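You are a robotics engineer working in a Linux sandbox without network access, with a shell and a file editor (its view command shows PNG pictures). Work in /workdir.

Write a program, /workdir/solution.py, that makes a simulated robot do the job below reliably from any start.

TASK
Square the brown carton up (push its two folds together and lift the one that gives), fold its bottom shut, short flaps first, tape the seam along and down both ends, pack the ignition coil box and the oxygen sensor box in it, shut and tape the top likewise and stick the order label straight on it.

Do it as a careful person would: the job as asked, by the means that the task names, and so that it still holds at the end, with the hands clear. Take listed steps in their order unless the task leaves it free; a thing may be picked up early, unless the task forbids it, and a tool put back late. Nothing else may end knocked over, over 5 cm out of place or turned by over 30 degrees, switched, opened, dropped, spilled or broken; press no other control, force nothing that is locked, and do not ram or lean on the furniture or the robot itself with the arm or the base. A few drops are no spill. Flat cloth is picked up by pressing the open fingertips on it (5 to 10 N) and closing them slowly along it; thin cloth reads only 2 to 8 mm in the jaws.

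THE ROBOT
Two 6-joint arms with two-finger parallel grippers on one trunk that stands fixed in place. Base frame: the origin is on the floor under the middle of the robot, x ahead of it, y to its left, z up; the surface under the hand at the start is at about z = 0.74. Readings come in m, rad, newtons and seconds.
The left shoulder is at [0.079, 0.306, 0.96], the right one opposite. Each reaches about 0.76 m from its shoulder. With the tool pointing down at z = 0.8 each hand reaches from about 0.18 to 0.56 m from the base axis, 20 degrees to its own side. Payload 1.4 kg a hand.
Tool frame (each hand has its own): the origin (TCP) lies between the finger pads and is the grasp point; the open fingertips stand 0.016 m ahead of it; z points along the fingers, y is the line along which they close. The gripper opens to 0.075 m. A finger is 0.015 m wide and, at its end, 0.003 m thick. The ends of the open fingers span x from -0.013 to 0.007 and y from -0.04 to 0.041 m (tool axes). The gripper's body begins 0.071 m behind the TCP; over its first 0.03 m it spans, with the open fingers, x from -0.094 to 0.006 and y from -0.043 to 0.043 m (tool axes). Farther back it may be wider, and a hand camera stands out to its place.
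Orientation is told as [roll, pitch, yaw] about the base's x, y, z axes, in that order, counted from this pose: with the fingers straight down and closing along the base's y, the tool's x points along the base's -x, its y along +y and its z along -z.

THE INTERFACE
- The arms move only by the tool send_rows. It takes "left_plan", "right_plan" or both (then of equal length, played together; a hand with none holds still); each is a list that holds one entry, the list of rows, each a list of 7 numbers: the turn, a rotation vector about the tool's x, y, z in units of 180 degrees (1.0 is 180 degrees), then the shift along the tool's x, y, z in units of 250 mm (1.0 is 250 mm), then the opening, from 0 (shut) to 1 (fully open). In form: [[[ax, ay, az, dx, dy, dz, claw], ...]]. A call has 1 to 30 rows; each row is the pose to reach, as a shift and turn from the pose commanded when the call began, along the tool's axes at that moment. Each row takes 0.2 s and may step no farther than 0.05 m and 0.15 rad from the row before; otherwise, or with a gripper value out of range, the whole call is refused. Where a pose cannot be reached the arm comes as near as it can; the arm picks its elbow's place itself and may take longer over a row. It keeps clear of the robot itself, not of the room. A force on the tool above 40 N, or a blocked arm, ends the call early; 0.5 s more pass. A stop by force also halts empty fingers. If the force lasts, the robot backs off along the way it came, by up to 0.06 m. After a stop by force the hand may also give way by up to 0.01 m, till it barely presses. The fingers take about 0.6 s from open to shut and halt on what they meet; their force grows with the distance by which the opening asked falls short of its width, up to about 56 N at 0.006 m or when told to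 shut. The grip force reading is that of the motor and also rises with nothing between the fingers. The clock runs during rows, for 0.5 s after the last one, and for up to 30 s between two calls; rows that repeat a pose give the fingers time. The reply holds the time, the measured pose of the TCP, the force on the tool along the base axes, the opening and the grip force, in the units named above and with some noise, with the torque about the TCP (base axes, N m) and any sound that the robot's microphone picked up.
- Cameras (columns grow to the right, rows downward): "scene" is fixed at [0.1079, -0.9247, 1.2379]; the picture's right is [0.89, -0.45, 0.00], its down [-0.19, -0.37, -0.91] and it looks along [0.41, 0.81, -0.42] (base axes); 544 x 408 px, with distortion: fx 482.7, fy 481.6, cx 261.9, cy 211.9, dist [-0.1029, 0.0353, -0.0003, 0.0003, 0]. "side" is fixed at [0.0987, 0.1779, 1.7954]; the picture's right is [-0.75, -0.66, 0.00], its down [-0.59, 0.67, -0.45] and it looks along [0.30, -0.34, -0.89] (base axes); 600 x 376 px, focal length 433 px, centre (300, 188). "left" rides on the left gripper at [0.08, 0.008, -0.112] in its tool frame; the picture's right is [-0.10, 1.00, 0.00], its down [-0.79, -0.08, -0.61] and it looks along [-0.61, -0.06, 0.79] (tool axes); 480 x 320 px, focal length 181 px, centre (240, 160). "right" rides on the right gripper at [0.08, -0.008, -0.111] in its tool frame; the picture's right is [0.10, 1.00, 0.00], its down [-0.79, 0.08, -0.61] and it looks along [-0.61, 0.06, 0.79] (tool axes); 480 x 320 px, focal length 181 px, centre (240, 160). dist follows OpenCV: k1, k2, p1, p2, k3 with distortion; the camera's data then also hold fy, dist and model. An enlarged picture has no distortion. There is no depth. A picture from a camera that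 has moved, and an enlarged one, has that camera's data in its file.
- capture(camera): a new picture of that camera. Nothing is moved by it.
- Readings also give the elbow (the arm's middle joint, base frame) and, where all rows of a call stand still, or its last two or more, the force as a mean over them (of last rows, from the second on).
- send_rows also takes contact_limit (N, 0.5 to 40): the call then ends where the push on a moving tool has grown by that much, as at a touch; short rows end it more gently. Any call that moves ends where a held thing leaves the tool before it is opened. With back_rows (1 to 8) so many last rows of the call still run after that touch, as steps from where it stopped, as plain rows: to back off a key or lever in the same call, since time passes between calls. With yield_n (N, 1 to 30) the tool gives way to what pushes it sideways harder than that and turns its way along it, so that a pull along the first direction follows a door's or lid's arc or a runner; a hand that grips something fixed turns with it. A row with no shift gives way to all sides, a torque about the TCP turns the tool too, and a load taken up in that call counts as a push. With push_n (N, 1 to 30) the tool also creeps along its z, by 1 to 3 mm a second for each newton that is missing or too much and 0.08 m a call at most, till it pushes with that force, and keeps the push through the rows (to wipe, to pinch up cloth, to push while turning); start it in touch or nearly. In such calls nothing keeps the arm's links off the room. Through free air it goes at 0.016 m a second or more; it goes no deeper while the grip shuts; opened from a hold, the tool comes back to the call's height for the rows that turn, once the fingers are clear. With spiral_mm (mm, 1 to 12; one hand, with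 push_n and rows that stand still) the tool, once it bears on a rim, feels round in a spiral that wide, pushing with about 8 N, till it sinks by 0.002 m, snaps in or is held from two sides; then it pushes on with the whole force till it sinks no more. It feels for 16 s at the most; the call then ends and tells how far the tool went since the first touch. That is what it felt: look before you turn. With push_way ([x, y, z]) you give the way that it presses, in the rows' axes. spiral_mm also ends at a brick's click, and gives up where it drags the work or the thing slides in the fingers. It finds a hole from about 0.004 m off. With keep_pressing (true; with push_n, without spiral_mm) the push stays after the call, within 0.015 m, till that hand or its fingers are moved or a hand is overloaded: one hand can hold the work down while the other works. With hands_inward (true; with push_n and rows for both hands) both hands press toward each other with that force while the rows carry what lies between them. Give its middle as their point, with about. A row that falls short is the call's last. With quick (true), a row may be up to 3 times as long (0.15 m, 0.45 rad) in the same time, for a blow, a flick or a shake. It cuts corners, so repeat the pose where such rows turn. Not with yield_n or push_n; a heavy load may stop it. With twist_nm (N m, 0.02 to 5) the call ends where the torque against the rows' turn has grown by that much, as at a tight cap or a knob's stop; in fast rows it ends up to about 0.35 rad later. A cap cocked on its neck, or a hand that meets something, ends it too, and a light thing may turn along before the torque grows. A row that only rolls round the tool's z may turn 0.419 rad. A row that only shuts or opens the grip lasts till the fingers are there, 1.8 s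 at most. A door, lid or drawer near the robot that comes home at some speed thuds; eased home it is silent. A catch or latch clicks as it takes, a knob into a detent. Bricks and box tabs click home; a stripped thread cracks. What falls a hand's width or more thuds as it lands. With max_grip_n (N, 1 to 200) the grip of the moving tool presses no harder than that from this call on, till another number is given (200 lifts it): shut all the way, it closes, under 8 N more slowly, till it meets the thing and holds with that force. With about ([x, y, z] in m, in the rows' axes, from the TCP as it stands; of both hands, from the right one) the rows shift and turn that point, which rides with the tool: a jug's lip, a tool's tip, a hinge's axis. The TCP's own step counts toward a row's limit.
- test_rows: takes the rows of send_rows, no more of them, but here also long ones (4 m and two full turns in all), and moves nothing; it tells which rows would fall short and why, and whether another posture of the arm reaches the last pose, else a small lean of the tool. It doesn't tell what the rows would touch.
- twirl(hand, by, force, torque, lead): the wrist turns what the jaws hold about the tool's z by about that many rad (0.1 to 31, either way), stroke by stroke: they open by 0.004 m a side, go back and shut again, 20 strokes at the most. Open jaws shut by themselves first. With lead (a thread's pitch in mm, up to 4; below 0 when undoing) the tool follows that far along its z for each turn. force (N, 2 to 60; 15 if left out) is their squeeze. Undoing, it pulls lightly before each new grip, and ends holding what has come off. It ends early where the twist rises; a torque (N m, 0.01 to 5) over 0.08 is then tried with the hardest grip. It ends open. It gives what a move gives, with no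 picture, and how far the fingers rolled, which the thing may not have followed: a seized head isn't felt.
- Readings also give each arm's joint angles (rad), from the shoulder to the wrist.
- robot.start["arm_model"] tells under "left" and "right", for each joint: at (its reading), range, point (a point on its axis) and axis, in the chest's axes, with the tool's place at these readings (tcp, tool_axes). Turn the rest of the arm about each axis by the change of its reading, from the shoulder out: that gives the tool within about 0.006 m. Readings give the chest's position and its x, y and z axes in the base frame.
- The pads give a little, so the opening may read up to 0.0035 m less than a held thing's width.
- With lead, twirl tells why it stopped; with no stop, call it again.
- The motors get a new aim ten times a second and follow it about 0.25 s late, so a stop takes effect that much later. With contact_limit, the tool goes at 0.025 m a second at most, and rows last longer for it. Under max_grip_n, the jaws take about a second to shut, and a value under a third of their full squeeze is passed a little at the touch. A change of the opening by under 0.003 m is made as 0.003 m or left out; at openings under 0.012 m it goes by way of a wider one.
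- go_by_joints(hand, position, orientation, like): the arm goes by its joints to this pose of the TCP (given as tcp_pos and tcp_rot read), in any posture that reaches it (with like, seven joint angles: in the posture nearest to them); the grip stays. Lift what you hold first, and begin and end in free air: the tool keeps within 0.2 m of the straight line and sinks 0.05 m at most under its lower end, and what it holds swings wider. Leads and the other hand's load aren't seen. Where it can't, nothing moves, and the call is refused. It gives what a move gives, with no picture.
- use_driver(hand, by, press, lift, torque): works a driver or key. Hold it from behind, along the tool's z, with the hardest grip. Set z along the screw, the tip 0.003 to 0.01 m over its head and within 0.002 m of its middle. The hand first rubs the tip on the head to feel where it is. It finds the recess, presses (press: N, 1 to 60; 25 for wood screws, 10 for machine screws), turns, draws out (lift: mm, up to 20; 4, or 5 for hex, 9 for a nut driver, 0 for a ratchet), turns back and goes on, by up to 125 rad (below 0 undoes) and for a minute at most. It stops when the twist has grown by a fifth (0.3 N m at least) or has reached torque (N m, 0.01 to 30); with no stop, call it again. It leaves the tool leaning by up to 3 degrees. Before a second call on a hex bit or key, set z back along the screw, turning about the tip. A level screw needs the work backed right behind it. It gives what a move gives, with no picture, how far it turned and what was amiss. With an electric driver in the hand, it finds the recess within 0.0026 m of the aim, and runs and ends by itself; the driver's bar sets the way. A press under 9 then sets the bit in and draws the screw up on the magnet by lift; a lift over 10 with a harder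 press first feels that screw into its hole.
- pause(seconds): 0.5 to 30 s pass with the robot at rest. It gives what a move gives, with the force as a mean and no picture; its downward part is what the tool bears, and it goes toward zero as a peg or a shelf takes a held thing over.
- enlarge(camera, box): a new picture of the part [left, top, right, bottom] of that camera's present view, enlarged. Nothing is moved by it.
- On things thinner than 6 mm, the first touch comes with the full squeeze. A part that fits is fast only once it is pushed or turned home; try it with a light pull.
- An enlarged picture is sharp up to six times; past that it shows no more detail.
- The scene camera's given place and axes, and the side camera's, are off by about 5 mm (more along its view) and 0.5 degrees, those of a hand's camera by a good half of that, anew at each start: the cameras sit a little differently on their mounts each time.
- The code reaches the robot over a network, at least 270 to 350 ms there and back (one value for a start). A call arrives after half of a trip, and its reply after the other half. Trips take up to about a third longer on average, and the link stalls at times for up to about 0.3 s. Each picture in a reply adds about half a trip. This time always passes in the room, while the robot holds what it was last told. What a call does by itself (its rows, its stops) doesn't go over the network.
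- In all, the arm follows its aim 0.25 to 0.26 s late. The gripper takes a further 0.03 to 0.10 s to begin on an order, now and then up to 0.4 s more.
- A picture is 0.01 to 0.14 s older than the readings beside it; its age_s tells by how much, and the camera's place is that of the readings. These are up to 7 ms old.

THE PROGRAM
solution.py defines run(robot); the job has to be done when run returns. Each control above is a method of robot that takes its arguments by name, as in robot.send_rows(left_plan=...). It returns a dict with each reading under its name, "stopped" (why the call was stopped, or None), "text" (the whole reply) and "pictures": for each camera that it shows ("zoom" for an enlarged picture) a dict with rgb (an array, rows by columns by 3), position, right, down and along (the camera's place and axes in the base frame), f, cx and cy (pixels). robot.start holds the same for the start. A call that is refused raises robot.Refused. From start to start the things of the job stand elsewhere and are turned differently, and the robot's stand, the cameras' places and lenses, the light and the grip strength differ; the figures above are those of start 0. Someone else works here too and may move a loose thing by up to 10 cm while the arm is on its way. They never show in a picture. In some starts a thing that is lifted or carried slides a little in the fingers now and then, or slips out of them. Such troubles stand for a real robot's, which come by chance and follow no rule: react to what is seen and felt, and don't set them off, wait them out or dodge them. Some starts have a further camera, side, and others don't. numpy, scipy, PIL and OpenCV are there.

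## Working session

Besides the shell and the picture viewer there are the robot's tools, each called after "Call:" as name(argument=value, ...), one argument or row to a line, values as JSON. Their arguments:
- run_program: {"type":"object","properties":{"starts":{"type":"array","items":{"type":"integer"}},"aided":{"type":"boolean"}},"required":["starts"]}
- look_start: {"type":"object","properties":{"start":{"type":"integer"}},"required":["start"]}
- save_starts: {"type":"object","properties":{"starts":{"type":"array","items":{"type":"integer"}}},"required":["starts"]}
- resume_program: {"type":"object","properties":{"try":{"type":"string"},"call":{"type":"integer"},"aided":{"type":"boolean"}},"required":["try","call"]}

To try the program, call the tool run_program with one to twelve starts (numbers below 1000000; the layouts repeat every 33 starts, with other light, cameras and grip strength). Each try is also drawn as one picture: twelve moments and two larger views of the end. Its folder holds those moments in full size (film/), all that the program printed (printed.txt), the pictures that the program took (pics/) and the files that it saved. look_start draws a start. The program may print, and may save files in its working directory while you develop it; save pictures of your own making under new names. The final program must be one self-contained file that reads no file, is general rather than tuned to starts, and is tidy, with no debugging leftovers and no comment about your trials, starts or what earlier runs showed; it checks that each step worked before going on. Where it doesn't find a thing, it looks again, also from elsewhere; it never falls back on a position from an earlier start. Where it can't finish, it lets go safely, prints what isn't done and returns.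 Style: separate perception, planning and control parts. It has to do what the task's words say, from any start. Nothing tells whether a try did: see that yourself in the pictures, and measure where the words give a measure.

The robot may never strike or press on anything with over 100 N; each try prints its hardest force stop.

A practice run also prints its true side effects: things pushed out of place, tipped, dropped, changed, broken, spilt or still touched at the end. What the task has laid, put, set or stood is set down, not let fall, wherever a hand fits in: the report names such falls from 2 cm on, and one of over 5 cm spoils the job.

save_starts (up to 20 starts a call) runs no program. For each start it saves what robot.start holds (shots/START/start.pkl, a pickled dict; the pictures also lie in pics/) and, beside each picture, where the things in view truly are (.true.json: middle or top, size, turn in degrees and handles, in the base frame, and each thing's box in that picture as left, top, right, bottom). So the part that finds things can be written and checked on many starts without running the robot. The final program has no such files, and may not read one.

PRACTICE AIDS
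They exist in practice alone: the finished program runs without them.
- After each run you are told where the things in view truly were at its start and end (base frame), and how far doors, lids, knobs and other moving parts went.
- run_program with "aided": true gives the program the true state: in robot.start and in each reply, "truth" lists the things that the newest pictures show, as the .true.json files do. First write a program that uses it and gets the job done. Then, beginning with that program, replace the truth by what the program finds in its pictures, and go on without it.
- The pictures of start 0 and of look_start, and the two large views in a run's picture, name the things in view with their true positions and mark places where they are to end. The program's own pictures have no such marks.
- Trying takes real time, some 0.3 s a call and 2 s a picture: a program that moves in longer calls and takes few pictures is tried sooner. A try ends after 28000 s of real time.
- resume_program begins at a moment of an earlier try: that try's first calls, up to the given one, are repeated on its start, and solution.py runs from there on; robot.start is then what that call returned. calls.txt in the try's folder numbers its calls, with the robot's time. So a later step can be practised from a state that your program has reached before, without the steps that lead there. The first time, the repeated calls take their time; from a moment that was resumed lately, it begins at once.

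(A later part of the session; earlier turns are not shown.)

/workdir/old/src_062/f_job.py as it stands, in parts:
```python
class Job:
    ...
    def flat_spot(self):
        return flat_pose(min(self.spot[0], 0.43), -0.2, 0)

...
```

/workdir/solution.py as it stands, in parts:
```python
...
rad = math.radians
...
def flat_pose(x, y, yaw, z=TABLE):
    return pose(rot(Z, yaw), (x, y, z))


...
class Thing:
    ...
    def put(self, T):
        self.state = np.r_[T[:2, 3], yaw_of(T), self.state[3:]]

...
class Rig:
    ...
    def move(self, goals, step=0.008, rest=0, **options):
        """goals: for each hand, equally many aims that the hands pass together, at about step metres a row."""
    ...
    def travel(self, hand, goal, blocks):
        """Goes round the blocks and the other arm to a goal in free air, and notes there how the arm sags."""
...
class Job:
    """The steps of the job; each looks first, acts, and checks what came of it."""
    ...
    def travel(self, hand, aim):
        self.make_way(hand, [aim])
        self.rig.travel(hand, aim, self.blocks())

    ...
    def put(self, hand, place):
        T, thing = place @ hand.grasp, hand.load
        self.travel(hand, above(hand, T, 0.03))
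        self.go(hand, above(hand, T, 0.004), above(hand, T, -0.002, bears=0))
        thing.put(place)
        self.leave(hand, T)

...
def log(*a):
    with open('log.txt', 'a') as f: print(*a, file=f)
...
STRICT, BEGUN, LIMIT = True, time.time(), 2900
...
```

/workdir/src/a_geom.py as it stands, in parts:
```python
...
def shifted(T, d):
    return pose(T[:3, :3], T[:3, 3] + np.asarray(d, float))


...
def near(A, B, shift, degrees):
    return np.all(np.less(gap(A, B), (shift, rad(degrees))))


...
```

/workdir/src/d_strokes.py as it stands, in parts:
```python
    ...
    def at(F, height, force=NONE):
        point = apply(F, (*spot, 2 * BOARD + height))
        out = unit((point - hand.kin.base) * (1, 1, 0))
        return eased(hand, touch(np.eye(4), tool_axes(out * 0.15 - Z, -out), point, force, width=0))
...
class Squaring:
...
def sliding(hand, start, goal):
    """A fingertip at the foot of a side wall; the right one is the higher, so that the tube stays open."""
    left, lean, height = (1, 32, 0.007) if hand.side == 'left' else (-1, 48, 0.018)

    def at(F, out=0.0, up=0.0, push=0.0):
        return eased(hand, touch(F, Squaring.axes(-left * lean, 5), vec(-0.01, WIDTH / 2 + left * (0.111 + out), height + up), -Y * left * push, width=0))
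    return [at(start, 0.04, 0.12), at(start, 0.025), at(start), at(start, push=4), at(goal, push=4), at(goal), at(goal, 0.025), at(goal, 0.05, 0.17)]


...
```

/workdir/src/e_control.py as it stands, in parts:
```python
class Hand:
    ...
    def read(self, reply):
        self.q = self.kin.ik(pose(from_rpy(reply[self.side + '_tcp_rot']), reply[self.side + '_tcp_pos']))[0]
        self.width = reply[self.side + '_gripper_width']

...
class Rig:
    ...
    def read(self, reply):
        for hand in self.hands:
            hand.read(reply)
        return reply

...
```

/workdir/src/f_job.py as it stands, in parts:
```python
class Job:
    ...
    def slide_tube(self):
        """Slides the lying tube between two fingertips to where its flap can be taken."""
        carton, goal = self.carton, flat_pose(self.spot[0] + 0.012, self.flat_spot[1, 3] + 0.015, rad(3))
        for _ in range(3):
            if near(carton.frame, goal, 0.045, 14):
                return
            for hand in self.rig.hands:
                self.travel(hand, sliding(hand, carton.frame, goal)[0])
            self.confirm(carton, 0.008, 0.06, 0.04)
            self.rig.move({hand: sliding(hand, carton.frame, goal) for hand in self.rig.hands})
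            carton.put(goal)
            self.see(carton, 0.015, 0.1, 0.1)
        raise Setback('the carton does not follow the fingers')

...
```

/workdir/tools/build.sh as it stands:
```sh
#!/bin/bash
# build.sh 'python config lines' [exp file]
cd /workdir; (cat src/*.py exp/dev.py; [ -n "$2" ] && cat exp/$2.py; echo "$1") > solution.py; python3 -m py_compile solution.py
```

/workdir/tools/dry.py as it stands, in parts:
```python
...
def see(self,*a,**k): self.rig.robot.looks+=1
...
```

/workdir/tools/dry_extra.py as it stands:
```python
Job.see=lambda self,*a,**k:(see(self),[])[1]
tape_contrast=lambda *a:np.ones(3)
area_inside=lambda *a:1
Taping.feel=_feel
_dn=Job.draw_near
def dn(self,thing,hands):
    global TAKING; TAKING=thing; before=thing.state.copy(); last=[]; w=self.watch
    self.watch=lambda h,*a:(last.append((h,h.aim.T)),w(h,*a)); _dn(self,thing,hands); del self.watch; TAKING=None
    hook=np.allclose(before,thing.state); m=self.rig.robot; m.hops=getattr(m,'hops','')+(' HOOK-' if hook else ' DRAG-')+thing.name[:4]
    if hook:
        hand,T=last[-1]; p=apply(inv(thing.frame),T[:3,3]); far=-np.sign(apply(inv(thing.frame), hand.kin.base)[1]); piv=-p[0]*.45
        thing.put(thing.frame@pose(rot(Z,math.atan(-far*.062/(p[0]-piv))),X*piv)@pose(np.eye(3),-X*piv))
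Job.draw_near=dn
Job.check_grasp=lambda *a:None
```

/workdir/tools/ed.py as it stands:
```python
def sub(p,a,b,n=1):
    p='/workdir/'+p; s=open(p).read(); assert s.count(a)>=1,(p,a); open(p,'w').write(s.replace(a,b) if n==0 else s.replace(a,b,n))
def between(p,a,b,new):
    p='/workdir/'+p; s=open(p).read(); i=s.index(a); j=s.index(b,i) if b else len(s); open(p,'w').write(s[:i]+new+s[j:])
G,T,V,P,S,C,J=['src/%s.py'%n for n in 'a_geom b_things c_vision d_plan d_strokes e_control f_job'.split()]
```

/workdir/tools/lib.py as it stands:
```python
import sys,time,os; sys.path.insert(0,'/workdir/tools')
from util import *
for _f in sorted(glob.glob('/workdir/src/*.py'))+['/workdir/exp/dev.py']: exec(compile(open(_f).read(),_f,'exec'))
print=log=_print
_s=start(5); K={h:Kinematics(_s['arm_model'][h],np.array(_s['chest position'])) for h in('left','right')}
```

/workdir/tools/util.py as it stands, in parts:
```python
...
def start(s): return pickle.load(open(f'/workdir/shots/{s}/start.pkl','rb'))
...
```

```bash
cd /workdir && cat > exp/force.py <<'E'
_st = Job.slide_tube
def _st2(self):
    k = int(self.rig.robot.start['left_tcp_pos'][0] * 1e4) % 6
    if (k, self.carton.stance) in ((0, 0), (1, 0), (2, 2)):
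        log('FORCED SLIDE'); goal = flat_pose(self.spot[0] - 0.03, self.flat_spot[1, 3] - 0.025, rad(12))
        for hand in self.rig.hands: self.travel(hand, sliding(hand, self.carton.frame, goal)[0])
        self.rig.move({hand: sliding(hand, self.carton.frame, goal) for hand in self.rig.hands})
        self.carton.put(goal); self.see(self.carton, 0.015, 0.1, 0.1)
    _st(self)
Job.slide_tube = _st2
E
cat > tools/batch.sh <<'E'
#!/bin/bash
cd /workdir; tools/build.sh 'RETRY=True; cv2.setNumThreads(1); LIMIT=3600' $1; sed -i 's/self.patience = \[\], 12/self.patience = [], 4/' solution.py; grep -c "patience = \[\], 4" solution.py; python3 -m pyflakes solution.py 2>/dev/null | grep -v "imported but\|redefinition" | head; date
E
chmod +x tools/batch.sh; cp tools/dry_extra.py /tmp/de.py; sed 's/k = int.*/k = 0/' exp/force.py >> tools/dry_extra.py; python3 tools/dry.py -v -to 6 25 9 2>&1 | cut -c1-200 | tail; cp /tmp/de.py tools/dry_extra.py; tools/batch.sh force
```

```text
FORCED SLIDE
       line 309 self.rig.move({hand: sliding(hand, carton.frame, goal) for hand in sel obstl=0.000
25 0.415  55 calls 14 looks 208 s cpu 6 | 5 stand_up obstl=0.000 (2s)
FORCED SLIDE
9 0.415  66 calls 16 looks 237 s cpu 8 | 
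1
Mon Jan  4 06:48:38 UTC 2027
```

```bash
cd /workdir && cat > /tmp/e2.py <<'E'
exec(open('/workdir/tools/ed.py').read())
sub(J,"self.flat_spot[1, 3] + 0.015, rad(3))","self.flat_spot[1, 3], rad(3))")
sub(J,"near(carton.frame, goal, 0.045, 14)","near(carton.frame, shifted(goal, 0.015 * Y), 0.045, 14)")
sub(S,"[at(start, 0.04, 0.12), at(start, 0.025), at(start), at(start, push=4), at(goal, push=4), at(goal), at(goal, 0.025), at(goal, 0.05, 0.17)]",
"[at(start, 0.03, 0.12), at(start, 0.015), at(start), at(start, push=4), at(goal, push=4), at(goal), at(goal, 0.012), at(goal, 0.03, 0.17)]")
E
python3 /tmp/e2.py; tools/batch.sh force
```

```text
1
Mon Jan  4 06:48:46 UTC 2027
```

Call:
run_program(
  starts=[9,11,12,15,16,18,19,20,22,23,3,30],
  aided=true,
)

```text
start 9: the program ran to its end; ended at 1290 s after 504 calls; force stops 0; side effects: none; picture: runs/067_start9/film.png
truly, at the start (base frame, m): brown carton middle [0.462, -0.289, 0.742], turned -115.0 degrees; ignition coil box middle [0.348, 0.017, 0.762], turned 74.0 degrees; brown carton inside top [0.421, -0.271, 0.818], turned -115.0 degrees; oxygen sensor box middle [0.471, 0.015, 0.76], turned 106.0 degrees; order label middle [0.607, 0.011, 0.815], turned -60.0 degrees; brown carton left bottom flap middle [0.397, -0.226, 0.748], turned to 0.0 degrees (shut 90.0, open 0.0); brown carton front bottom flap middle [0.381, -0.252, 0.742], turned to 0.0 degrees (shut 90.0, open 0.0); brown carton left wall middle [0.474, -0.262, 0.748], turned to 2.0 degrees (shut 90.0, open 0.0); brown carton back bottom flap middle [0.318, -0.388, 0.751], turned to 0.0 degrees (shut 90.0, open 0.0); brown carton back wall middle [0.399, -0.426, 0.751], turned to 178.0 degrees (shut 90.0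, open 0.0); brown carton right bottom flap middle [0.309, -0.417, 0.744], turned to -0.0 degrees (shut 90.0, open 0.0); brown carton left top flap middle [0.551, -0.297, 0.748], turned to 0.0 degrees (shut 90.0, open 0.0); brown carton right wall middle [0.386, -0.453, 0.744], turned to 2.0 degrees (shut 90.0, open 0.0); brown carton front top flap middle [0.542, -0.326, 0.742], turned to 0.0 degrees (shut 90.0, open 0.0); brown carton back top flap middle [0.48, -0.463, 0.751], turned to 0.0 degrees (shut 90.0, open 0.0); red tape gun middle [0.494, -0.578, 0.769], turned -13.0 degrees
truly, at the end (base frame, m): brown carton middle [0.468, -0.055, 0.792], turned -40.0 degrees; oxygen sensor box middle [0.401, -0.117, 0.767], turned -40.0 degrees; order label middle [0.607, 0.011, 0.815], turned -60.0 degrees; brown carton front top flap middle [0.451, -0.076, 0.87], turned to 45.6 degrees (shut 90.0, open 0.0); brown carton left top flap middle [0.367, -0.07, 0.841], turned to 87.0 degrees (shut 90.0, open 0.0); brown carton back top flap middle [0.387, -0.153, 0.87], turned to 44.4 degrees (shut 90.0, open 0.0); brown carton left wall middle [0.338, -0.045, 0.792], turned to 89.5 degrees (shut 90.0, open 0.0); brown carton right top flap middle [0.471, -0.159, 0.841], turned to 86.9 degrees (shut 90.0, open 0.0); brown carton back wall middle [0.37, -0.173, 0.792], turned to 90.5 degrees (shut 90.0, open 0.0); brown carton right wall middle [0.501, -0.183, 0.792], turned to 89.5 degrees (shut 90.0, open 0.0); red tape gun middle [0.488, -0.646, 0.769], turned 48.0 degrees; brown carton right bottom flap middle [0.471, -0.159, 0.745], turned to 89.7 degrees (shut 90.0, open 0.0); label feeder middle [0.636, 0.028, 0.777], turned -60.0 degrees
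truly, parts that move: brown carton left bottom flap turns from 90 (shut) to 0 (open) degrees: 0 at the start, 0 to 135.3 on the way, 89.7 at the end; brown carton front bottom flap turns from 90 (shut) to 0 (open) degrees: 0 at the start, -0.5 to 90.3 on the way, 90 at the end; brown carton left wall turns from 90 (shut) to 0 (open) degrees: 2 at the start, 2 to 135 on the way, 89.5 at the end; brown carton back bottom flap turns from 90 (shut) to 0 (open) degrees: 0 at the start, -11.6 to 90.3 on the way, 90 at the end; brown carton back wall turns from 90 (shut) to 0 (open) degrees: 178 at the start, 45 to 178 on the way, 90.5 at the end; brown carton right bottom flap turns from 90 (shut) to 0 (open) degrees: -0 at the start, -0 to 132.3 on the way, 89.7 at the end; brown carton left top flap turns from 90 (shut) to 0 (open) degrees: 0 at the start, -0.6 to 126.8 on the way, 87 at the end; brown carton right wall turns from 90 (shut) to 0 (open) degrees: 2 at the start, 2 to 135 on the way, 89.5 at the end

start 11: the program ran to its end; ended at 1124 s after 428 calls; force stops 0; side effects: none; picture: runs/067_start11/film.png
truly, at the start (base frame, m): brown carton middle [0.355, -0.04, 0.742], turned -67.0 degrees; ignition coil box middle [0.275, 0.216, 0.762], turned -95.0 degrees; brown carton inside top [0.314, -0.057, 0.818], turned -67.0 degrees; oxygen sensor box middle [0.367, 0.208, 0.76], turned -94.0 degrees; order label middle [0.49, 0.258, 0.815], turned -81.0 degrees; brown carton left bottom flap middle [0.265, -0.045, 0.748], turned to 0.0 degrees (shut 90.0, open 0.0); brown carton front bottom flap middle [0.273, -0.074, 0.742], turned to 0.0 degrees (shut 90.0, open 0.0); brown carton left wall middle [0.344, -0.012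, 0.748], turned to 2.0 degrees (shut 90.0, open 0.0); brown carton back bottom flap middle [0.331, -0.213, 0.751], turned to 0.0 degrees (shut 90.0, open 0.0); brown carton back wall middle [0.413, -0.179, 0.751], turned to 178.0 degrees (shut 90.0, open 0.0); brown carton left top flap middle [0.422, 0.02, 0.748], turned to 0.0 degrees (shut 90.0, open 0.0); brown carton front top flap middle [0.438, -0.006, 0.742], turned to 0.0 degrees (shut 90.0, open 0.0); brown carton right bottom flap middle [0.346, -0.239, 0.744], turned to -0.0 degrees (shut 90.0, open 0.0); brown carton right wall middle [0.424, -0.207, 0.744], turned to 2.0 degrees (shut 90.0, open 0.0); label feeder middle [0.522, 0.263, 0.777], turned -81.0 degrees; brown carton back top flap middle [0.495, -0.145, 0.751], turned to 0.0 degrees (shut 90.0, open 0.0)
truly, at the end (base frame, m): brown carton middle [0.463, -0.049, 0.792], turned -41.0 degrees; order label middle [0.386, -0.138, 0.845], turned -131.0 degrees; brown carton back top flap middle [0.39, -0.139, 0.843], turned to 90.2 degrees (shut 90.0, open 0.0); brown carton right top flap middle [0.466, -0.154, 0.839], turned to 89.9 degrees (shut 90.0, open 0.0); brown carton back wall middle [0.365, -0.168, 0.792], turned to 91.1 degrees (shut 90.0, open 0.0); brown carton left top flap middle [0.363, -0.063, 0.839], turned to 89.9 degrees (shut 90.0, open 0.0); brown carton front top flap middle [0.439, -0.078, 0.843], turned to 90.2 degrees (shut 90.0, open 0.0); brown carton right wall middle [0.495, -0.178, 0.792], turned to 88.9 degrees (shut 90.0, open 0.0); brown carton left wall middle [0.333, -0.039, 0.792], turned to 88.9 degrees (shut 90.0, open 0.0); red tape gun middle [0.383, -0.531, 0.769], turned -1.0 degrees; label feeder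 middle [0.522, 0.263, 0.777], turned -81.0 degrees; leaflet middle [0.698, -0.235, 0.873], turned -82.0 degrees
truly, parts that move: brown carton left bottom flap turns from 90 (shut) to 0 (open) degrees: 0 at the start, 0 to 133.8 on the way, 89.7 at the end; brown carton front bottom flap turns from 90 (shut) to 0 (open) degrees: 0 at the start, 0 to 90.3 on the way, 90 at the end; brown carton left wall turns from 90 (shut) to 0 (open) degrees: 2 at the start, 2 to 135 on the way, 88.9 at the end; brown carton back bottom flap turns from 90 (shut) to 0 (open) degrees: 0 at the start, -11.7 to 90.3 on the way, 90 at the end; brown carton back wall turns from 90 (shut) to 0 (open) degrees: 178 at the start, 45 to 178 on the way, 91.1 at the end; brown carton left top flap turns from 90 (shut) to 0 (open) degrees: 0 at the start, 0 to 126.9 on the way, 89.9 at the end; brown carton front top flap turns from 90 (shut) to 0 (open) degrees: 0 at the start, -11.7 to 90.3 on the way, 90.2 at the end; brown carton right bottom flap turns from 90 (shut) to 0 (open) degrees: -0 at the start, -0.1 to 135.5 on the way, 89.7 at the end

start 12: the program ran to its end; ended at 1153 s after 437 calls; force stops 0; side effects: none; picture: runs/067_start12/film.png
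truly, at the start (base frame, m): brown carton middle [0.387, -0.095, 0.742], turned -59.0 degrees; ignition coil box middle [0.308, 0.173, 0.762], turned -70.0 degrees; brown carton inside top [0.349, -0.119, 0.818], turned -59.0 degrees; oxygen sensor box middle [0.479, 0.096, 0.76], turned 153.0 degrees; order label middle [0.441, 0.274, 0.815], turned -61.0 degrees; brown carton left bottom flap middle [0.299, -0.114, 0.748], turned to 0.0 degrees (shut 90.0, open 0.0); brown carton front bottom flap middle [0.311, -0.142, 0.742], turned to 0.0 degrees (shut 90.0, open 0.0); brown carton left wall middle [0.372, -0.07, 0.748], turned to 2.0 degrees (shut 90.0, open 0.0); brown carton left top flap middle [0.444, -0.026, 0.748], turned to 0.0 degrees (shut 90.0, open 0.0); label feeder middle [0.47, 0.29, 0.777], turned -61.0 degrees; brown carton back bottom flap middle [0.389, -0.27, 0.751], turned to 0.0 degrees (shut 90.0, open 0.0); brown carton back wall middle [0.465, -0.224, 0.751], turned to 178.0 degrees (shut 90.0, open 0.0); brown carton right bottom flap middle [0.408, -0.293, 0.744], turned to -0.0 degrees (shut 90.0, open 0.0); brown carton front top flap middle [0.463, -0.049, 0.742], turned to 0.0 degrees (shut 90.0, open 0.0); brown carton back top flap middle [0.541, -0.177, 0.751], turned to 0.0 degrees (shut 90.0, open 0.0)
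truly, at the end (base frame, m): brown carton middle [0.469, -0.05, 0.792], turned -40.0 degrees; order label middle [0.394, -0.134, 0.845], turned -130.0 degrees; brown carton back top flap middle [0.396, -0.14, 0.843], turned to 90.2 degrees (shut 90.0, open 0.0); brown carton back wall middle [0.371, -0.169, 0.792], turned to 90.9 degrees (shut 90.0, open 0.0); brown carton right top flap middle [0.472, -0.154, 0.839], turned to 89.9 degrees (shut 90.0, open 0.0); brown carton left top flap middle [0.368, -0.065, 0.839], turned to 89.9 degrees (shut 90.0, open 0.0); brown carton front top flap middle [0.444, -0.079, 0.843], turned to 90.2 degrees (shut 90.0, open 0.0); brown carton right wall middle [0.502, -0.178, 0.792], turned to 89.1 degrees (shut 90.0, open 0.0); brown carton left wall middle [0.338, -0.041, 0.792], turned to 89.1 degrees (shut 90.0, open 0.0); label feeder middle [0.47, 0.29, 0.777], turned -61.0 degrees; red tape gun middle [0.581, -0.454, 0.769], turned 6.0 degrees
truly, parts that move: brown carton left bottom flap turns from 90 (shut) to 0 (open) degrees: 0 at the start, 0 to 135.4 on the way, 89.7 at the end; brown carton front bottom flap turns from 90 (shut) to 0 (open) degrees: 0 at the start, 0 to 90.3 on the way, 90 at the end; brown carton left wall turns from 90 (shut) to 0 (open) degrees: 2 at the start, 2 to 135 on the way, 89.1 at the end; brown carton left top flap turns from 90 (shut) to 0 (open) degrees: 0 at the start, 0 to 126.9 on the way, 89.9 at the end; brown carton back bottom flap turns from 90 (shut) to 0 (open) degrees: 0 at the start, -11.2 to 90.3 on the way, 90 at the end; brown carton back wall turns from 90 (shut) to 0 (open) degrees: 178 at the start, 45 to 178 on the way, 90.9 at the end; brown carton right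 bottom flap turns from 90 (shut) to 0 (open) degrees: -0 at the start, -0 to 135.3 on the way, 89.7 at the end; brown carton front top flap turns from 90 (shut) to 0 (open) degrees: 0 at the start, -11.7 to 90.3 on the way, 90.2 at the end

start 15: the program ran to its end; ended at 1205 s after 452 calls; force stops 0; side effects: none; picture: runs/067_start15/film.png
truly, at the start (base frame, m): brown carton middle [0.492, -0.12, 0.742], turned -96.0 degrees; ignition coil box middle [0.289, 0.035, 0.762], turned -91.0 degrees; brown carton inside top [0.448, -0.116, 0.818], turned -96.0 degrees; oxygen sensor box middle [0.422, 0.164, 0.76], turned -53.0 degrees; order label middle [0.624, 0.151, 0.815], turned -68.0 degrees; brown carton front bottom flap middle [0.404, -0.111, 0.742], turned to 0.0 degrees (shut 90.0, open 0.0); brown carton left bottom flap middle [0.411, -0.082, 0.748], turned to 0.0 degrees (shut 90.0, open 0.0); brown carton back bottom flap middle [0.389, -0.261, 0.751], turned to 0.0 degrees (shut 90.0, open 0.0); brown carton right bottom flap middle [0.39, -0.291, 0.744], turned to -0.0 degrees (shut 90.0, open 0.0); brown carton left wall middle [0.495, -0.09, 0.748], turned to 2.0 degrees (shut 90.0, open 0.0); brown carton back wall middle [0.478, -0.269, 0.751], turned to 178.0 degrees (shut 90.0, open 0.0); brown carton right wall middle [0.475, -0.299, 0.744], turned to 2.0 degrees (shut 90.0, open 0.0); brown carton left top flap middle [0.58, -0.098, 0.748], turned to 0.0 degrees (shut 90.0, open 0.0); brown carton front top flap middle [0.581, -0.129, 0.742], turned to 0.0 degrees (shut 90.0, open 0.0); brown carton back top flap middle [0.566, -0.278, 0.751], turned to 0.0 degrees (shut 90.0, open 0.0); brown carton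 right top flap middle [0.559, -0.307, 0.744], turned to -0.0 degrees (shut 90.0, open 0.0)
truly, at the end (base frame, m): brown carton middle [0.462, -0.053, 0.792], turned -40.0 degrees; order label middle [0.382, -0.141, 0.845], turned -130.0 degrees; brown carton back top flap middle [0.389, -0.142, 0.843], turned to 90.2 degrees (shut 90.0, open 0.0); brown carton back wall middle [0.365, -0.172, 0.792], turned to 90.5 degrees (shut 90.0, open 0.0); brown carton right top flap middle [0.466, -0.156, 0.839], turned to 89.9 degrees (shut 90.0, open 0.0); brown carton left top flap middle [0.361, -0.068, 0.839], turned to 89.9 degrees (shut 90.0, open 0.0); brown carton front top flap middle [0.438, -0.082, 0.843], turned to 90.2 degrees (shut 90.0, open 0.0); brown carton right wall middle [0.495, -0.181, 0.792], turned to 89.5 degrees (shut 90.0, open 0.0); brown carton left wall middle [0.331, -0.044, 0.792], turned to 89.5 degrees (shut 90.0, open 0.0); brown carton back bottom flap middle [0.389, -0.142, 0.742], turned to 90.0 degrees (shut 90.0, open 0.0); label feeder middle [0.654, 0.163, 0.777], turned -68.0 degrees; red tape gun middle [0.531, -0.579, 0.769], turned 6.0 degrees
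truly, parts that move: brown carton front bottom flap turns from 90 (shut) to 0 (open) degrees: 0 at the start, 0 to 90.3 on the way, 90 at the end; brown carton left bottom flap turns from 90 (shut) to 0 (open) degrees: 0 at the start, 0 to 135 on the way, 89.7 at the end; brown carton back bottom flap turns from 90 (shut) to 0 (open) degrees: 0 at the start, -11.1 to 90.3 on the way, 90 at the end; brown carton right bottom flap turns from 90 (shut) to 0 (open) degrees: -0 at the start, -0 to 134.7 on the way, 89.7 at the end; brown carton left wall turns from 90 (shut) to 0 (open) degrees: 2 at the start, 2 to 135 on the way, 89.5 at the end; brown carton back wall turns from 90 (shut) to 0 (open) degrees: 178 at the start, 45 to 178 on the way, 90.5 at the end; brown carton right wall turns from 90 (shut) to 0 (open) degrees: 2 at the start, 2 to 135 on the way, 89.5 at the end; brown carton left top flap turns from 90 (shut) to 0 (open) degrees: 0 at the start, 0 to 127 on the way, 89.9 at the end

start 16: the program ran to its end; ended at 1254 s after 483 calls; force stops 0; side effects: none; picture: runs/067_start16/film.png
truly, at the start (base frame, m): brown carton middle [0.437, -0.099, 0.742], turned -83.0 degrees; ignition coil box middle [0.459, 0.223, 0.762], turned 170.0 degrees; brown carton inside top [0.393, -0.105, 0.818], turned -83.0 degrees; oxygen sensor box middle [0.396, 0.09, 0.76], turned -17.0 degrees; order label middle [0.669, 0.137, 0.815], turned -66.0 degrees; brown carton back bottom flap middle [0.366, -0.258, 0.751], turned to 0.0 degrees (shut 90.0, open 0.0); brown carton front bottom flap middle [0.349, -0.11, 0.742], turned to 0.0 degrees (shut 90.0, open 0.0); brown carton left bottom flap middle [0.349, -0.079,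 0.748], turned to 0.0 degrees (shut 90.0, open 0.0); brown carton right bottom flap middle [0.373, -0.288, 0.744], turned to -0.0 degrees (shut 90.0, open 0.0); brown carton back wall middle [0.454, -0.248, 0.751], turned to 178.0 degrees (shut 90.0, open 0.0); brown carton left wall middle [0.433, -0.07, 0.748], turned to 2.0 degrees (shut 90.0, open 0.0); brown carton right wall middle [0.457, -0.278, 0.744], turned to 2.0 degrees (shut 90.0, open 0.0); brown carton back top flap middle [0.542, -0.238, 0.751], turned to 0.0 degrees (shut 90.0, open 0.0); brown carton front top flap middle [0.525, -0.089, 0.742], turned to 0.0 degrees (shut 90.0, open 0.0); brown carton left top flap middle [0.518, -0.06, 0.748], turned to 0.0 degrees (shut 90.0, open 0.0); brown carton right top flap middle [0.542, -0.269, 0.744], turned to -0.0 degrees (shut 90.0, open 0.0)
truly, at the end (base frame, m): brown carton middle [0.463, -0.047, 0.792], turned -39.0 degrees; order label middle [0.388, -0.135, 0.845], turned -130.0 degrees; brown carton back top flap middle [0.391, -0.137, 0.843], turned to 90.3 degrees (shut 90.0, open 0.0); brown carton back wall middle [0.366, -0.167, 0.792], turned to 90.5 degrees (shut 90.0, open 0.0); brown carton right top flap middle [0.468, -0.151, 0.839], turned to 89.9 degrees (shut 90.0, open 0.0); brown carton left top flap middle [0.362, -0.063, 0.839], turned to 89.9 degrees (shut 90.0, open 0.0); brown carton front top flap middle [0.439, -0.077, 0.843], turned to 90.2 degrees (shut 90.0, open 0.0); brown carton right wall middle [0.497, -0.175, 0.792], turned to 89.5 degrees (shut 90.0, open 0.0); brown carton back bottom flap middle [0.391, -0.137, 0.742], turned to 90.0 degrees (shut 90.0, open 0.0); brown carton left wall middle [0.332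, -0.039, 0.792], turned to 89.5 degrees (shut 90.0, open 0.0); red tape gun middle [0.441, -0.578, 0.769], turned -25.0 degrees
truly, parts that move: brown carton back bottom flap turns from 90 (shut) to 0 (open) degrees: 0 at the start, -10.8 to 90.3 on the way, 90 at the end; brown carton front bottom flap turns from 90 (shut) to 0 (open) degrees: 0 at the start, 0 to 90.3 on the way, 90 at the end; brown carton left bottom flap turns from 90 (shut) to 0 (open) degrees: 0 at the start, 0 to 135.4 on the way, 89.7 at the end; brown carton right bottom flap turns from 90 (shut) to 0 (open) degrees: -0 at the start, -0 to 135.8 on the way, 89.7 at the end; brown carton back wall turns from 90 (shut) to 0 (open) degrees: 178 at the start, 45 to 178 on the way, 90.5 at the end; brown carton left wall turns from 90 (shut) to 0 (open) degrees: 2 at the start, 2 to 135 on the way, 89.5 at the end; brown carton right wall turns from 90 (shut) to 0 (open) degrees: 2 at the start, 2 to 135 on the way, 89.5 at the end; brown carton back top flap turns from 90 (shut) to 0 (open) degrees: 0 at the start, 0 to 90.3 on the way, 90.3 at the end

start 18: the program ran to its end; ended at 1263 s after 483 calls; force stops 0; side effects: none; picture: runs/067_start18/film.png
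truly, at the start (base frame, m): brown carton middle [0.314, -0.073, 0.742], turned -62.0 degrees; ignition coil box middle [0.495, 0.073, 0.762], turned -155.0 degrees; brown carton inside top [0.275, -0.094, 0.818], turned -62.0 degrees; oxygen sensor box middle [0.328, 0.149, 0.76], turned 57.0 degrees; order label middle [0.474, 0.268, 0.815], turned -71.0 degrees; brown carton left wall middle [0.3, -0.047, 0.748], turned to 2.0 degrees (shut 90.0, open 0.0); brown carton front bottom flap middle [0.236, -0.115, 0.742], turned to 0.0 degrees (shut 90.0, open 0.0); brown carton left bottom flap middle [0.225, -0.086, 0.748], turned to 0.0 degrees (shut 90.0, open 0.0); brown carton back wall middle [0.384, -0.206, 0.751], turned to 178.0 degrees (shut 90.0, open 0.0); brown carton left top flap middle [0.376, -0.007, 0.748], turned to 0.0 degrees (shut 90.0, open 0.0); brown carton back bottom flap middle [0.306, -0.247, 0.751], turned to 0.0 degrees (shut 90.0, open 0.0); brown carton front top flap middle [0.393, -0.032, 0.742], turned to 0.0 degrees (shut 90.0, open 0.0); brown carton right wall middle [0.398, -0.233, 0.744], turned to 2.0 degrees (shut 90.0, open 0.0); brown carton back top flap middle [0.463, -0.165, 0.751], turned to 0.0 degrees (shut 90.0, open 0.0); brown carton right bottom flap middle [0.323, -0.272, 0.744], turned to -0.0 degrees (shut 90.0, open 0.0); brown carton right top flap middle [0.473, -0.193, 0.744], turned to -0.0 degrees (shut 90.0, open 0.0)
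truly, at the end (base frame, m): brown carton middle [0.464, -0.05, 0.792], turned -40.0 degrees; order label middle [0.39, -0.135, 0.845], turned -130.0 degrees; brown carton back top flap middle [0.393, -0.14, 0.843], turned to 90.3 degrees (shut 90.0, open 0.0); brown carton back wall middle [0.368, -0.17, 0.792], turned to 91.0 degrees (shut 90.0, open 0.0); brown carton right top flap middle [0.469, -0.154, 0.839], turned to 90.0 degrees (shut 90.0, open 0.0); brown carton left top flap middle [0.364, -0.066, 0.839], turned to 90.0 degrees (shut 90.0, open 0.0); brown carton front top flap middle [0.44, -0.08, 0.843], turned to 90.2 degrees (shut 90.0, open 0.0); brown carton right wall middle [0.498, -0.178, 0.792], turned to 89.0 degrees (shut 90.0, open 0.0); brown carton back bottom flap middle [0.393, -0.14, 0.742], turned to 90.0 degrees (shut 90.0, open 0.0); brown carton left wall middle [0.334, -0.042, 0.792], turned to 89.0 degrees (shut 90.0, open 0.0); label feeder middle [0.506, 0.279, 0.777], turned -71.0 degrees; red tape gun middle [0.524, -0.524, 0.769], turned -4.0 degrees
truly, parts that move: brown carton left wall turns from 90 (shut) to 0 (open) degrees: 2 at the start, 2 to 135 on the way, 89 at the end; brown carton front bottom flap turns from 90 (shut) to 0 (open) degrees: 0 at the start, 0 to 90.3 on the way, 90 at the end; brown carton left bottom flap turns from 90 (shut) to 0 (open) degrees: 0 at the start, 0 to 135 on the way, 89.7 at the end; brown carton back wall turns from 90 (shut) to 0 (open) degrees: 178 at the start, 45 to 178 on the way, 91 at the end; brown carton left top flap turns from 90 (shut) to 0 (open) degrees: 0 at the start, 0 to 127.1 on the way, 90 at the end; brown carton back bottom flap turns from 90 (shut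) to 0 (open) degrees: 0 at the start, -10.8 to 90.3 on the way, 90 at the end; brown carton front top flap turns from 90 (shut) to 0 (open) degrees: 0 at the start, -11 to 90.3 on the way, 90.2 at the end; brown carton right wall turns from 90 (shut) to 0 (open) degrees: 2 at the start, 2 to 135 on the way, 89 at the end

start 19: the program ran to its end; ended at 1148 s after 435 calls; force stops 0; side effects: none; picture: runs/067_start19/film.png
truly, at the start (base frame, m): ignition coil box middle [0.41, 0.008, 0.762], turned 77.0 degrees; brown carton inside top [0.416, -0.265, 0.818], turned -61.0 degrees; oxygen sensor box middle [0.47, 0.224, 0.76], turned 108.0 degrees; order label middle [0.626, 0.107, 0.815], turned -65.0 degrees; brown carton left bottom flap middle [0.366, -0.259, 0.748], turned to 0.0 degrees (shut 90.0, open 0.0); brown carton front bottom flap middle [0.378, -0.287, 0.742], turned to 0.0 degrees (shut 90.0, open 0.0); brown carton left wall middle [0.441, -0.217, 0.748], turned to 2.0 degrees (shut 90.0, open 0.0); brown carton left top flap middle [0.515, -0.176, 0.748], turned to 0.0 degrees (shut 90.0, open 0.0); brown carton front top flap middle [0.533, -0.201, 0.742], turned to 0.0 degrees (shut 90.0, open 0.0); brown carton back bottom flap middle [0.45, -0.418, 0.751], turned to 0.0 degrees (shut 90.0, open 0.0); brown carton back wall middle [0.528, -0.375, 0.751], turned to 178.0 degrees (shut 90.0, open 0.0); brown carton right bottom flap middle [0.468, -0.442, 0.744], turned to -0.0 degrees (shut 90.0, open 0.0); brown carton back top flap middle [0.606, -0.332, 0.751], turned to 0.0 degrees (shut 90.0, open 0.0)
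truly, at the end (base frame, m): brown carton middle [0.456, -0.052, 0.792], turned -40.0 degrees; order label middle [0.381, -0.141, 0.845], turned -132.0 degrees; brown carton back top flap middle [0.383, -0.142, 0.843], turned to 90.3 degrees (shut 90.0, open 0.0); brown carton back wall middle [0.358, -0.171, 0.792], turned to 90.9 degrees (shut 90.0, open 0.0); brown carton right top flap middle [0.459, -0.156, 0.839], turned to 89.9 degrees (shut 90.0, open 0.0); brown carton left top flap middle [0.355, -0.067, 0.839], turned to 89.9 degrees (shut 90.0, open 0.0); brown carton front top flap middle [0.431, -0.081, 0.843], turned to 90.2 degrees (shut 90.0, open 0.0); brown carton right wall middle [0.489, -0.181, 0.792], turned to 89.1 degrees (shut 90.0, open 0.0); brown carton left wall middle [0.325, -0.043, 0.792], turned to 89.1 degrees (shut 90.0, open 0.0)
truly, parts that move: brown carton left bottom flap turns from 90 (shut) to 0 (open) degrees: 0 at the start, 0 to 136.4 on the way, 89.7 at the end; brown carton front bottom flap turns from 90 (shut) to 0 (open) degrees: 0 at the start, 0 to 90.3 on the way, 90 at the end; brown carton left wall turns from 90 (shut) to 0 (open) degrees: 2 at the start, 2 to 135 on the way, 89.1 at the end; brown carton left top flap turns from 90 (shut) to 0 (open) degrees: 0 at the start, 0 to 127 on the way, 89.9 at the end; brown carton front top flap turns from 90 (shut) to 0 (open) degrees: 0 at the start, -12 to 90.3 on the way, 90.2 at the end; brown carton back bottom flap turns from 90 (shut) to 0 (open) degrees: 0 at the start, -11.6 to 90.3 on the way, 90 at the end; brown carton back wall turns from 90 (shut) to 0 (open) degrees: 178 at the start, 45 to 178 on the way, 90.9 at the end; brown carton right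 bottom flap turns from 90 (shut) to 0 (open) degrees: -0 at the start, -0.1 to 135.1 on the way, 89.7 at the end

start 20: the program ran to its end; ended at 1230 s after 486 calls; force stops 0; side effects: none; picture: runs/067_start20/film.png
truly, at the start (base frame, m): ignition coil box middle [0.367, 0.201, 0.762], turned -102.0 degrees; brown carton inside top [0.497, -0.068, 0.818], turned -117.0 degrees; oxygen sensor box middle [0.568, 0.099, 0.76], turned -164.0 degrees; order label middle [0.48, 0.297, 0.815], turned -81.0 degrees; brown carton back bottom flap middle [0.389, -0.181, 0.751], turned to 0.0 degrees (shut 90.0, open 0.0); brown carton front bottom flap middle [0.457, -0.047, 0.742], turned to 0.0 degrees (shut 90.0, open 0.0); brown carton right bottom flap middle [0.379, -0.209, 0.744], turned to -0.0 degrees (shut 90.0, open 0.0); brown carton left bottom flap middle [0.475, -0.022, 0.748], turned to 0.0 degrees (shut 90.0, open 0.0); brown carton back wall middle [0.468, -0.221, 0.751], turned to 178.0 degrees (shut 90.0, open 0.0); brown carton left wall middle [0.55, -0.061, 0.748], turned to 2.0 degrees (shut 90.0, open 0.0); label feeder middle [0.512, 0.303, 0.777], turned -81.0 degrees; brown carton back top flap middle [0.547, -0.262, 0.751], turned to 0.0 degrees (shut 90.0, open 0.0); brown carton front top flap middle [0.616, -0.128, 0.742], turned to 0.0 degrees (shut 90.0, open 0.0); brown carton left top flap middle [0.626, -0.1, 0.748], turned to 0.0 degrees (shut 90.0, open 0.0)
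truly, at the end (base frame, m): brown carton middle [0.468, -0.059, 0.792], turned -42.0 degrees; order label middle [0.383, -0.144, 0.845], turned -131.0 degrees; brown carton back top flap middle [0.393, -0.147, 0.843], turned to 90.2 degrees (shut 90.0, open 0.0); brown carton back wall middle [0.368, -0.176, 0.792], turned to 91.0 degrees (shut 90.0, open 0.0); brown carton right top flap middle [0.469, -0.163, 0.839], turned to 89.9 degrees (shut 90.0, open 0.0); brown carton left top flap middle [0.367, -0.072, 0.839], turned to 89.9 degrees (shut 90.0, open 0.0); brown carton front top flap middle [0.442, -0.088, 0.843], turned to 90.2 degrees (shut 90.0, open 0.0); brown carton right wall middle [0.498, -0.188, 0.792], turned to 89.0 degrees (shut 90.0, open 0.0); brown carton left wall middle [0.338, -0.047, 0.792], turned to 89.0 degrees (shut 90.0, open 0.0); red tape gun middle [0.524, -0.476, 0.769], turned -19.0 degrees; label feeder middle [0.512, 0.303, 0.777], turned -81.0 degrees
truly, parts that move: brown carton back bottom flap turns from 90 (shut) to 0 (open) degrees: 0 at the start, -11.5 to 90.3 on the way, 90 at the end; brown carton front bottom flap turns from 90 (shut) to 0 (open) degrees: 0 at the start, -0.3 to 90.3 on the way, 90 at the end; brown carton right bottom flap turns from 90 (shut) to 0 (open) degrees: -0 at the start, -0 to 131.1 on the way, 89.7 at the end; brown carton left bottom flap turns from 90 (shut) to 0 (open) degrees: 0 at the start, 0 to 136.1 on the way, 89.7 at the end; brown carton back wall turns from 90 (shut) to 0 (open) degrees: 178 at the start, 45 to 178 on the way, 91 at the end; brown carton left wall turns from 90 (shut) to 0 (open) degrees: 2 at the start, 2 to 135 on the way, 89 at the end; brown carton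 back top flap turns from 90 (shut) to 0 (open) degrees: 0 at the start, -0.6 to 90.3 on the way, 90.2 at the end; brown carton front top flap turns from 90 (shut) to 0 (open) degrees: 0 at the start, -12 to 90.3 on the way, 90.2 at the end

start 22: the program ran to its end; ended at 1192 s after 450 calls; force stops 0; side effects: none; picture: runs/067_start22/film.png
truly, at the start (base frame, m): brown carton middle [0.397, -0.008, 0.742], turned -69.0 degrees; ignition coil box middle [0.282, 0.239, 0.762], turned -96.0 degrees; brown carton inside top [0.356, -0.024, 0.818], turned -69.0 degrees; oxygen sensor box middle [0.488, 0.221, 0.76], turned -107.0 degrees; order label middle [0.597, 0.169, 0.815], turned -124.0 degrees; brown carton left bottom flap middle [0.307, -0.01, 0.748], turned to 0.0 degrees (shut 90.0, open 0.0); brown carton front bottom flap middle [0.314, -0.04, 0.742], turned to 0.0 degrees (shut 90.0, open 0.0); brown carton back bottom flap middle [0.368, -0.18, 0.751], turned to 0.0 degrees (shut 90.0, open 0.0); brown carton left wall middle [0.386, 0.02, 0.748], turned to 2.0 degrees (shut 90.0, open 0.0); brown carton right bottom flap middle [0.383, -0.206, 0.744], turned to -0.0 degrees (shut 90.0, open 0.0); brown carton back wall middle [0.451, -0.148, 0.751], turned to 178.0 degrees (shut 90.0, open 0.0); brown carton right wall middle [0.462, -0.176, 0.744], turned to 2.0 degrees (shut 90.0, open 0.0); brown carton left top flap middle [0.466, 0.051, 0.748], turned to 0.0 degrees (shut 90.0, open 0.0); brown carton front top flap middle [0.48, 0.024, 0.742], turned to 0.0 degrees (shut 90.0, open 0.0); brown carton back top flap middle [0.534, -0.116, 0.751], turned to 0.0 degrees (shut 90.0, open 0.0); brown carton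 right top flap middle [0.541, -0.145, 0.744], turned to -0.0 degrees (shut 90.0, open 0.0)
truly, at the end (base frame, m): brown carton middle [0.472, -0.051, 0.792], turned -40.0 degrees; order label middle [0.399, -0.148, 0.845], turned -130.0 degrees; brown carton back top flap middle [0.399, -0.141, 0.843], turned to 90.2 degrees (shut 90.0, open 0.0); brown carton left top flap middle [0.371, -0.066, 0.839], turned to 89.9 degrees (shut 90.0, open 0.0); brown carton right top flap middle [0.475, -0.155, 0.839], turned to 89.9 degrees (shut 90.0, open 0.0); brown carton back wall middle [0.374, -0.17, 0.792], turned to 91.0 degrees (shut 90.0, open 0.0); brown carton front top flap middle [0.447, -0.08, 0.843], turned to 90.2 degrees (shut 90.0, open 0.0); brown carton left wall middle [0.341, -0.041, 0.792], turned to 89.0 degrees (shut 90.0, open 0.0); brown carton right wall middle [0.505, -0.179, 0.792], turned to 89.0 degrees (shut 90.0, open 0.0); red tape gun middle [0.432, -0.486, 0.769], turned 16.0 degrees; label feeder middle [0.624, 0.15, 0.777], turned -124.0 degrees
truly, parts that move: brown carton left bottom flap turns from 90 (shut) to 0 (open) degrees: 0 at the start, 0 to 133 on the way, 89.7 at the end; brown carton front bottom flap turns from 90 (shut) to 0 (open) degrees: 0 at the start, -0.4 to 90.3 on the way, 90 at the end; brown carton back bottom flap turns from 90 (shut) to 0 (open) degrees: 0 at the start, -11.1 to 90.3 on the way, 90 at the end; brown carton left wall turns from 90 (shut) to 0 (open) degrees: 2 at the start, 2 to 135 on the way, 89 at the end; brown carton right bottom flap turns from 90 (shut) to 0 (open) degrees: -0 at the start, -0.1 to 133.7 on the way, 89.7 at the end; brown carton back wall turns from 90 (shut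) to 0 (open) degrees: 178 at the start, 45 to 178 on the way, 91 at the end; brown carton right wall turns from 90 (shut) to 0 (open) degrees: 2 at the start, 2 to 135 on the way, 89 at the end; brown carton left top flap turns from 90 (shut) to 0 (open) degrees: 0 at the start, 0 to 125.6 on the way, 89.9 at the end

start 23: the program ran to its end; ended at 1359 s after 539 calls; force stops 0; side effects: none; picture: runs/067_start23/film.png
truly, at the start (base frame, m): ignition coil box middle [0.486, 0.028, 0.762], turned -32.0 degrees; brown carton inside top [0.523, -0.158, 0.818], turned -124.0 degrees; oxygen sensor box middle [0.451, 0.253, 0.76], turned 20.0 degrees; order label middle [0.637, 0.138, 0.815], turned -76.0 degrees; brown carton back bottom flap middle [0.402, -0.258, 0.751], turned to 0.0 degrees (shut 90.0, open 0.0); brown carton front bottom flap middle [0.486, -0.133, 0.742], turned to 0.0 degrees (shut 90.0, open 0.0); brown carton left bottom flap middle [0.506, -0.111, 0.748], turned to 0.0 degrees (shut 90.0, open 0.0); brown carton back wall middle [0.475, -0.307, 0.751], turned to 178.0 degrees (shut 90.0, open 0.0); brown carton left wall middle [0.576, -0.158, 0.748], turned to 2.0 degrees (shut 90.0, open 0.0); brown carton back top flap middle [0.549, -0.357, 0.751], turned to 0.0 degrees (shut 90.0, open 0.0); brown carton front top flap middle [0.633, -0.233, 0.742], turned to 0.0 degrees (shut 90.0, open 0.0); brown carton left top flap middle [0.647, -0.206, 0.748], turned to 0.0 degrees (shut 90.0, open 0.0)
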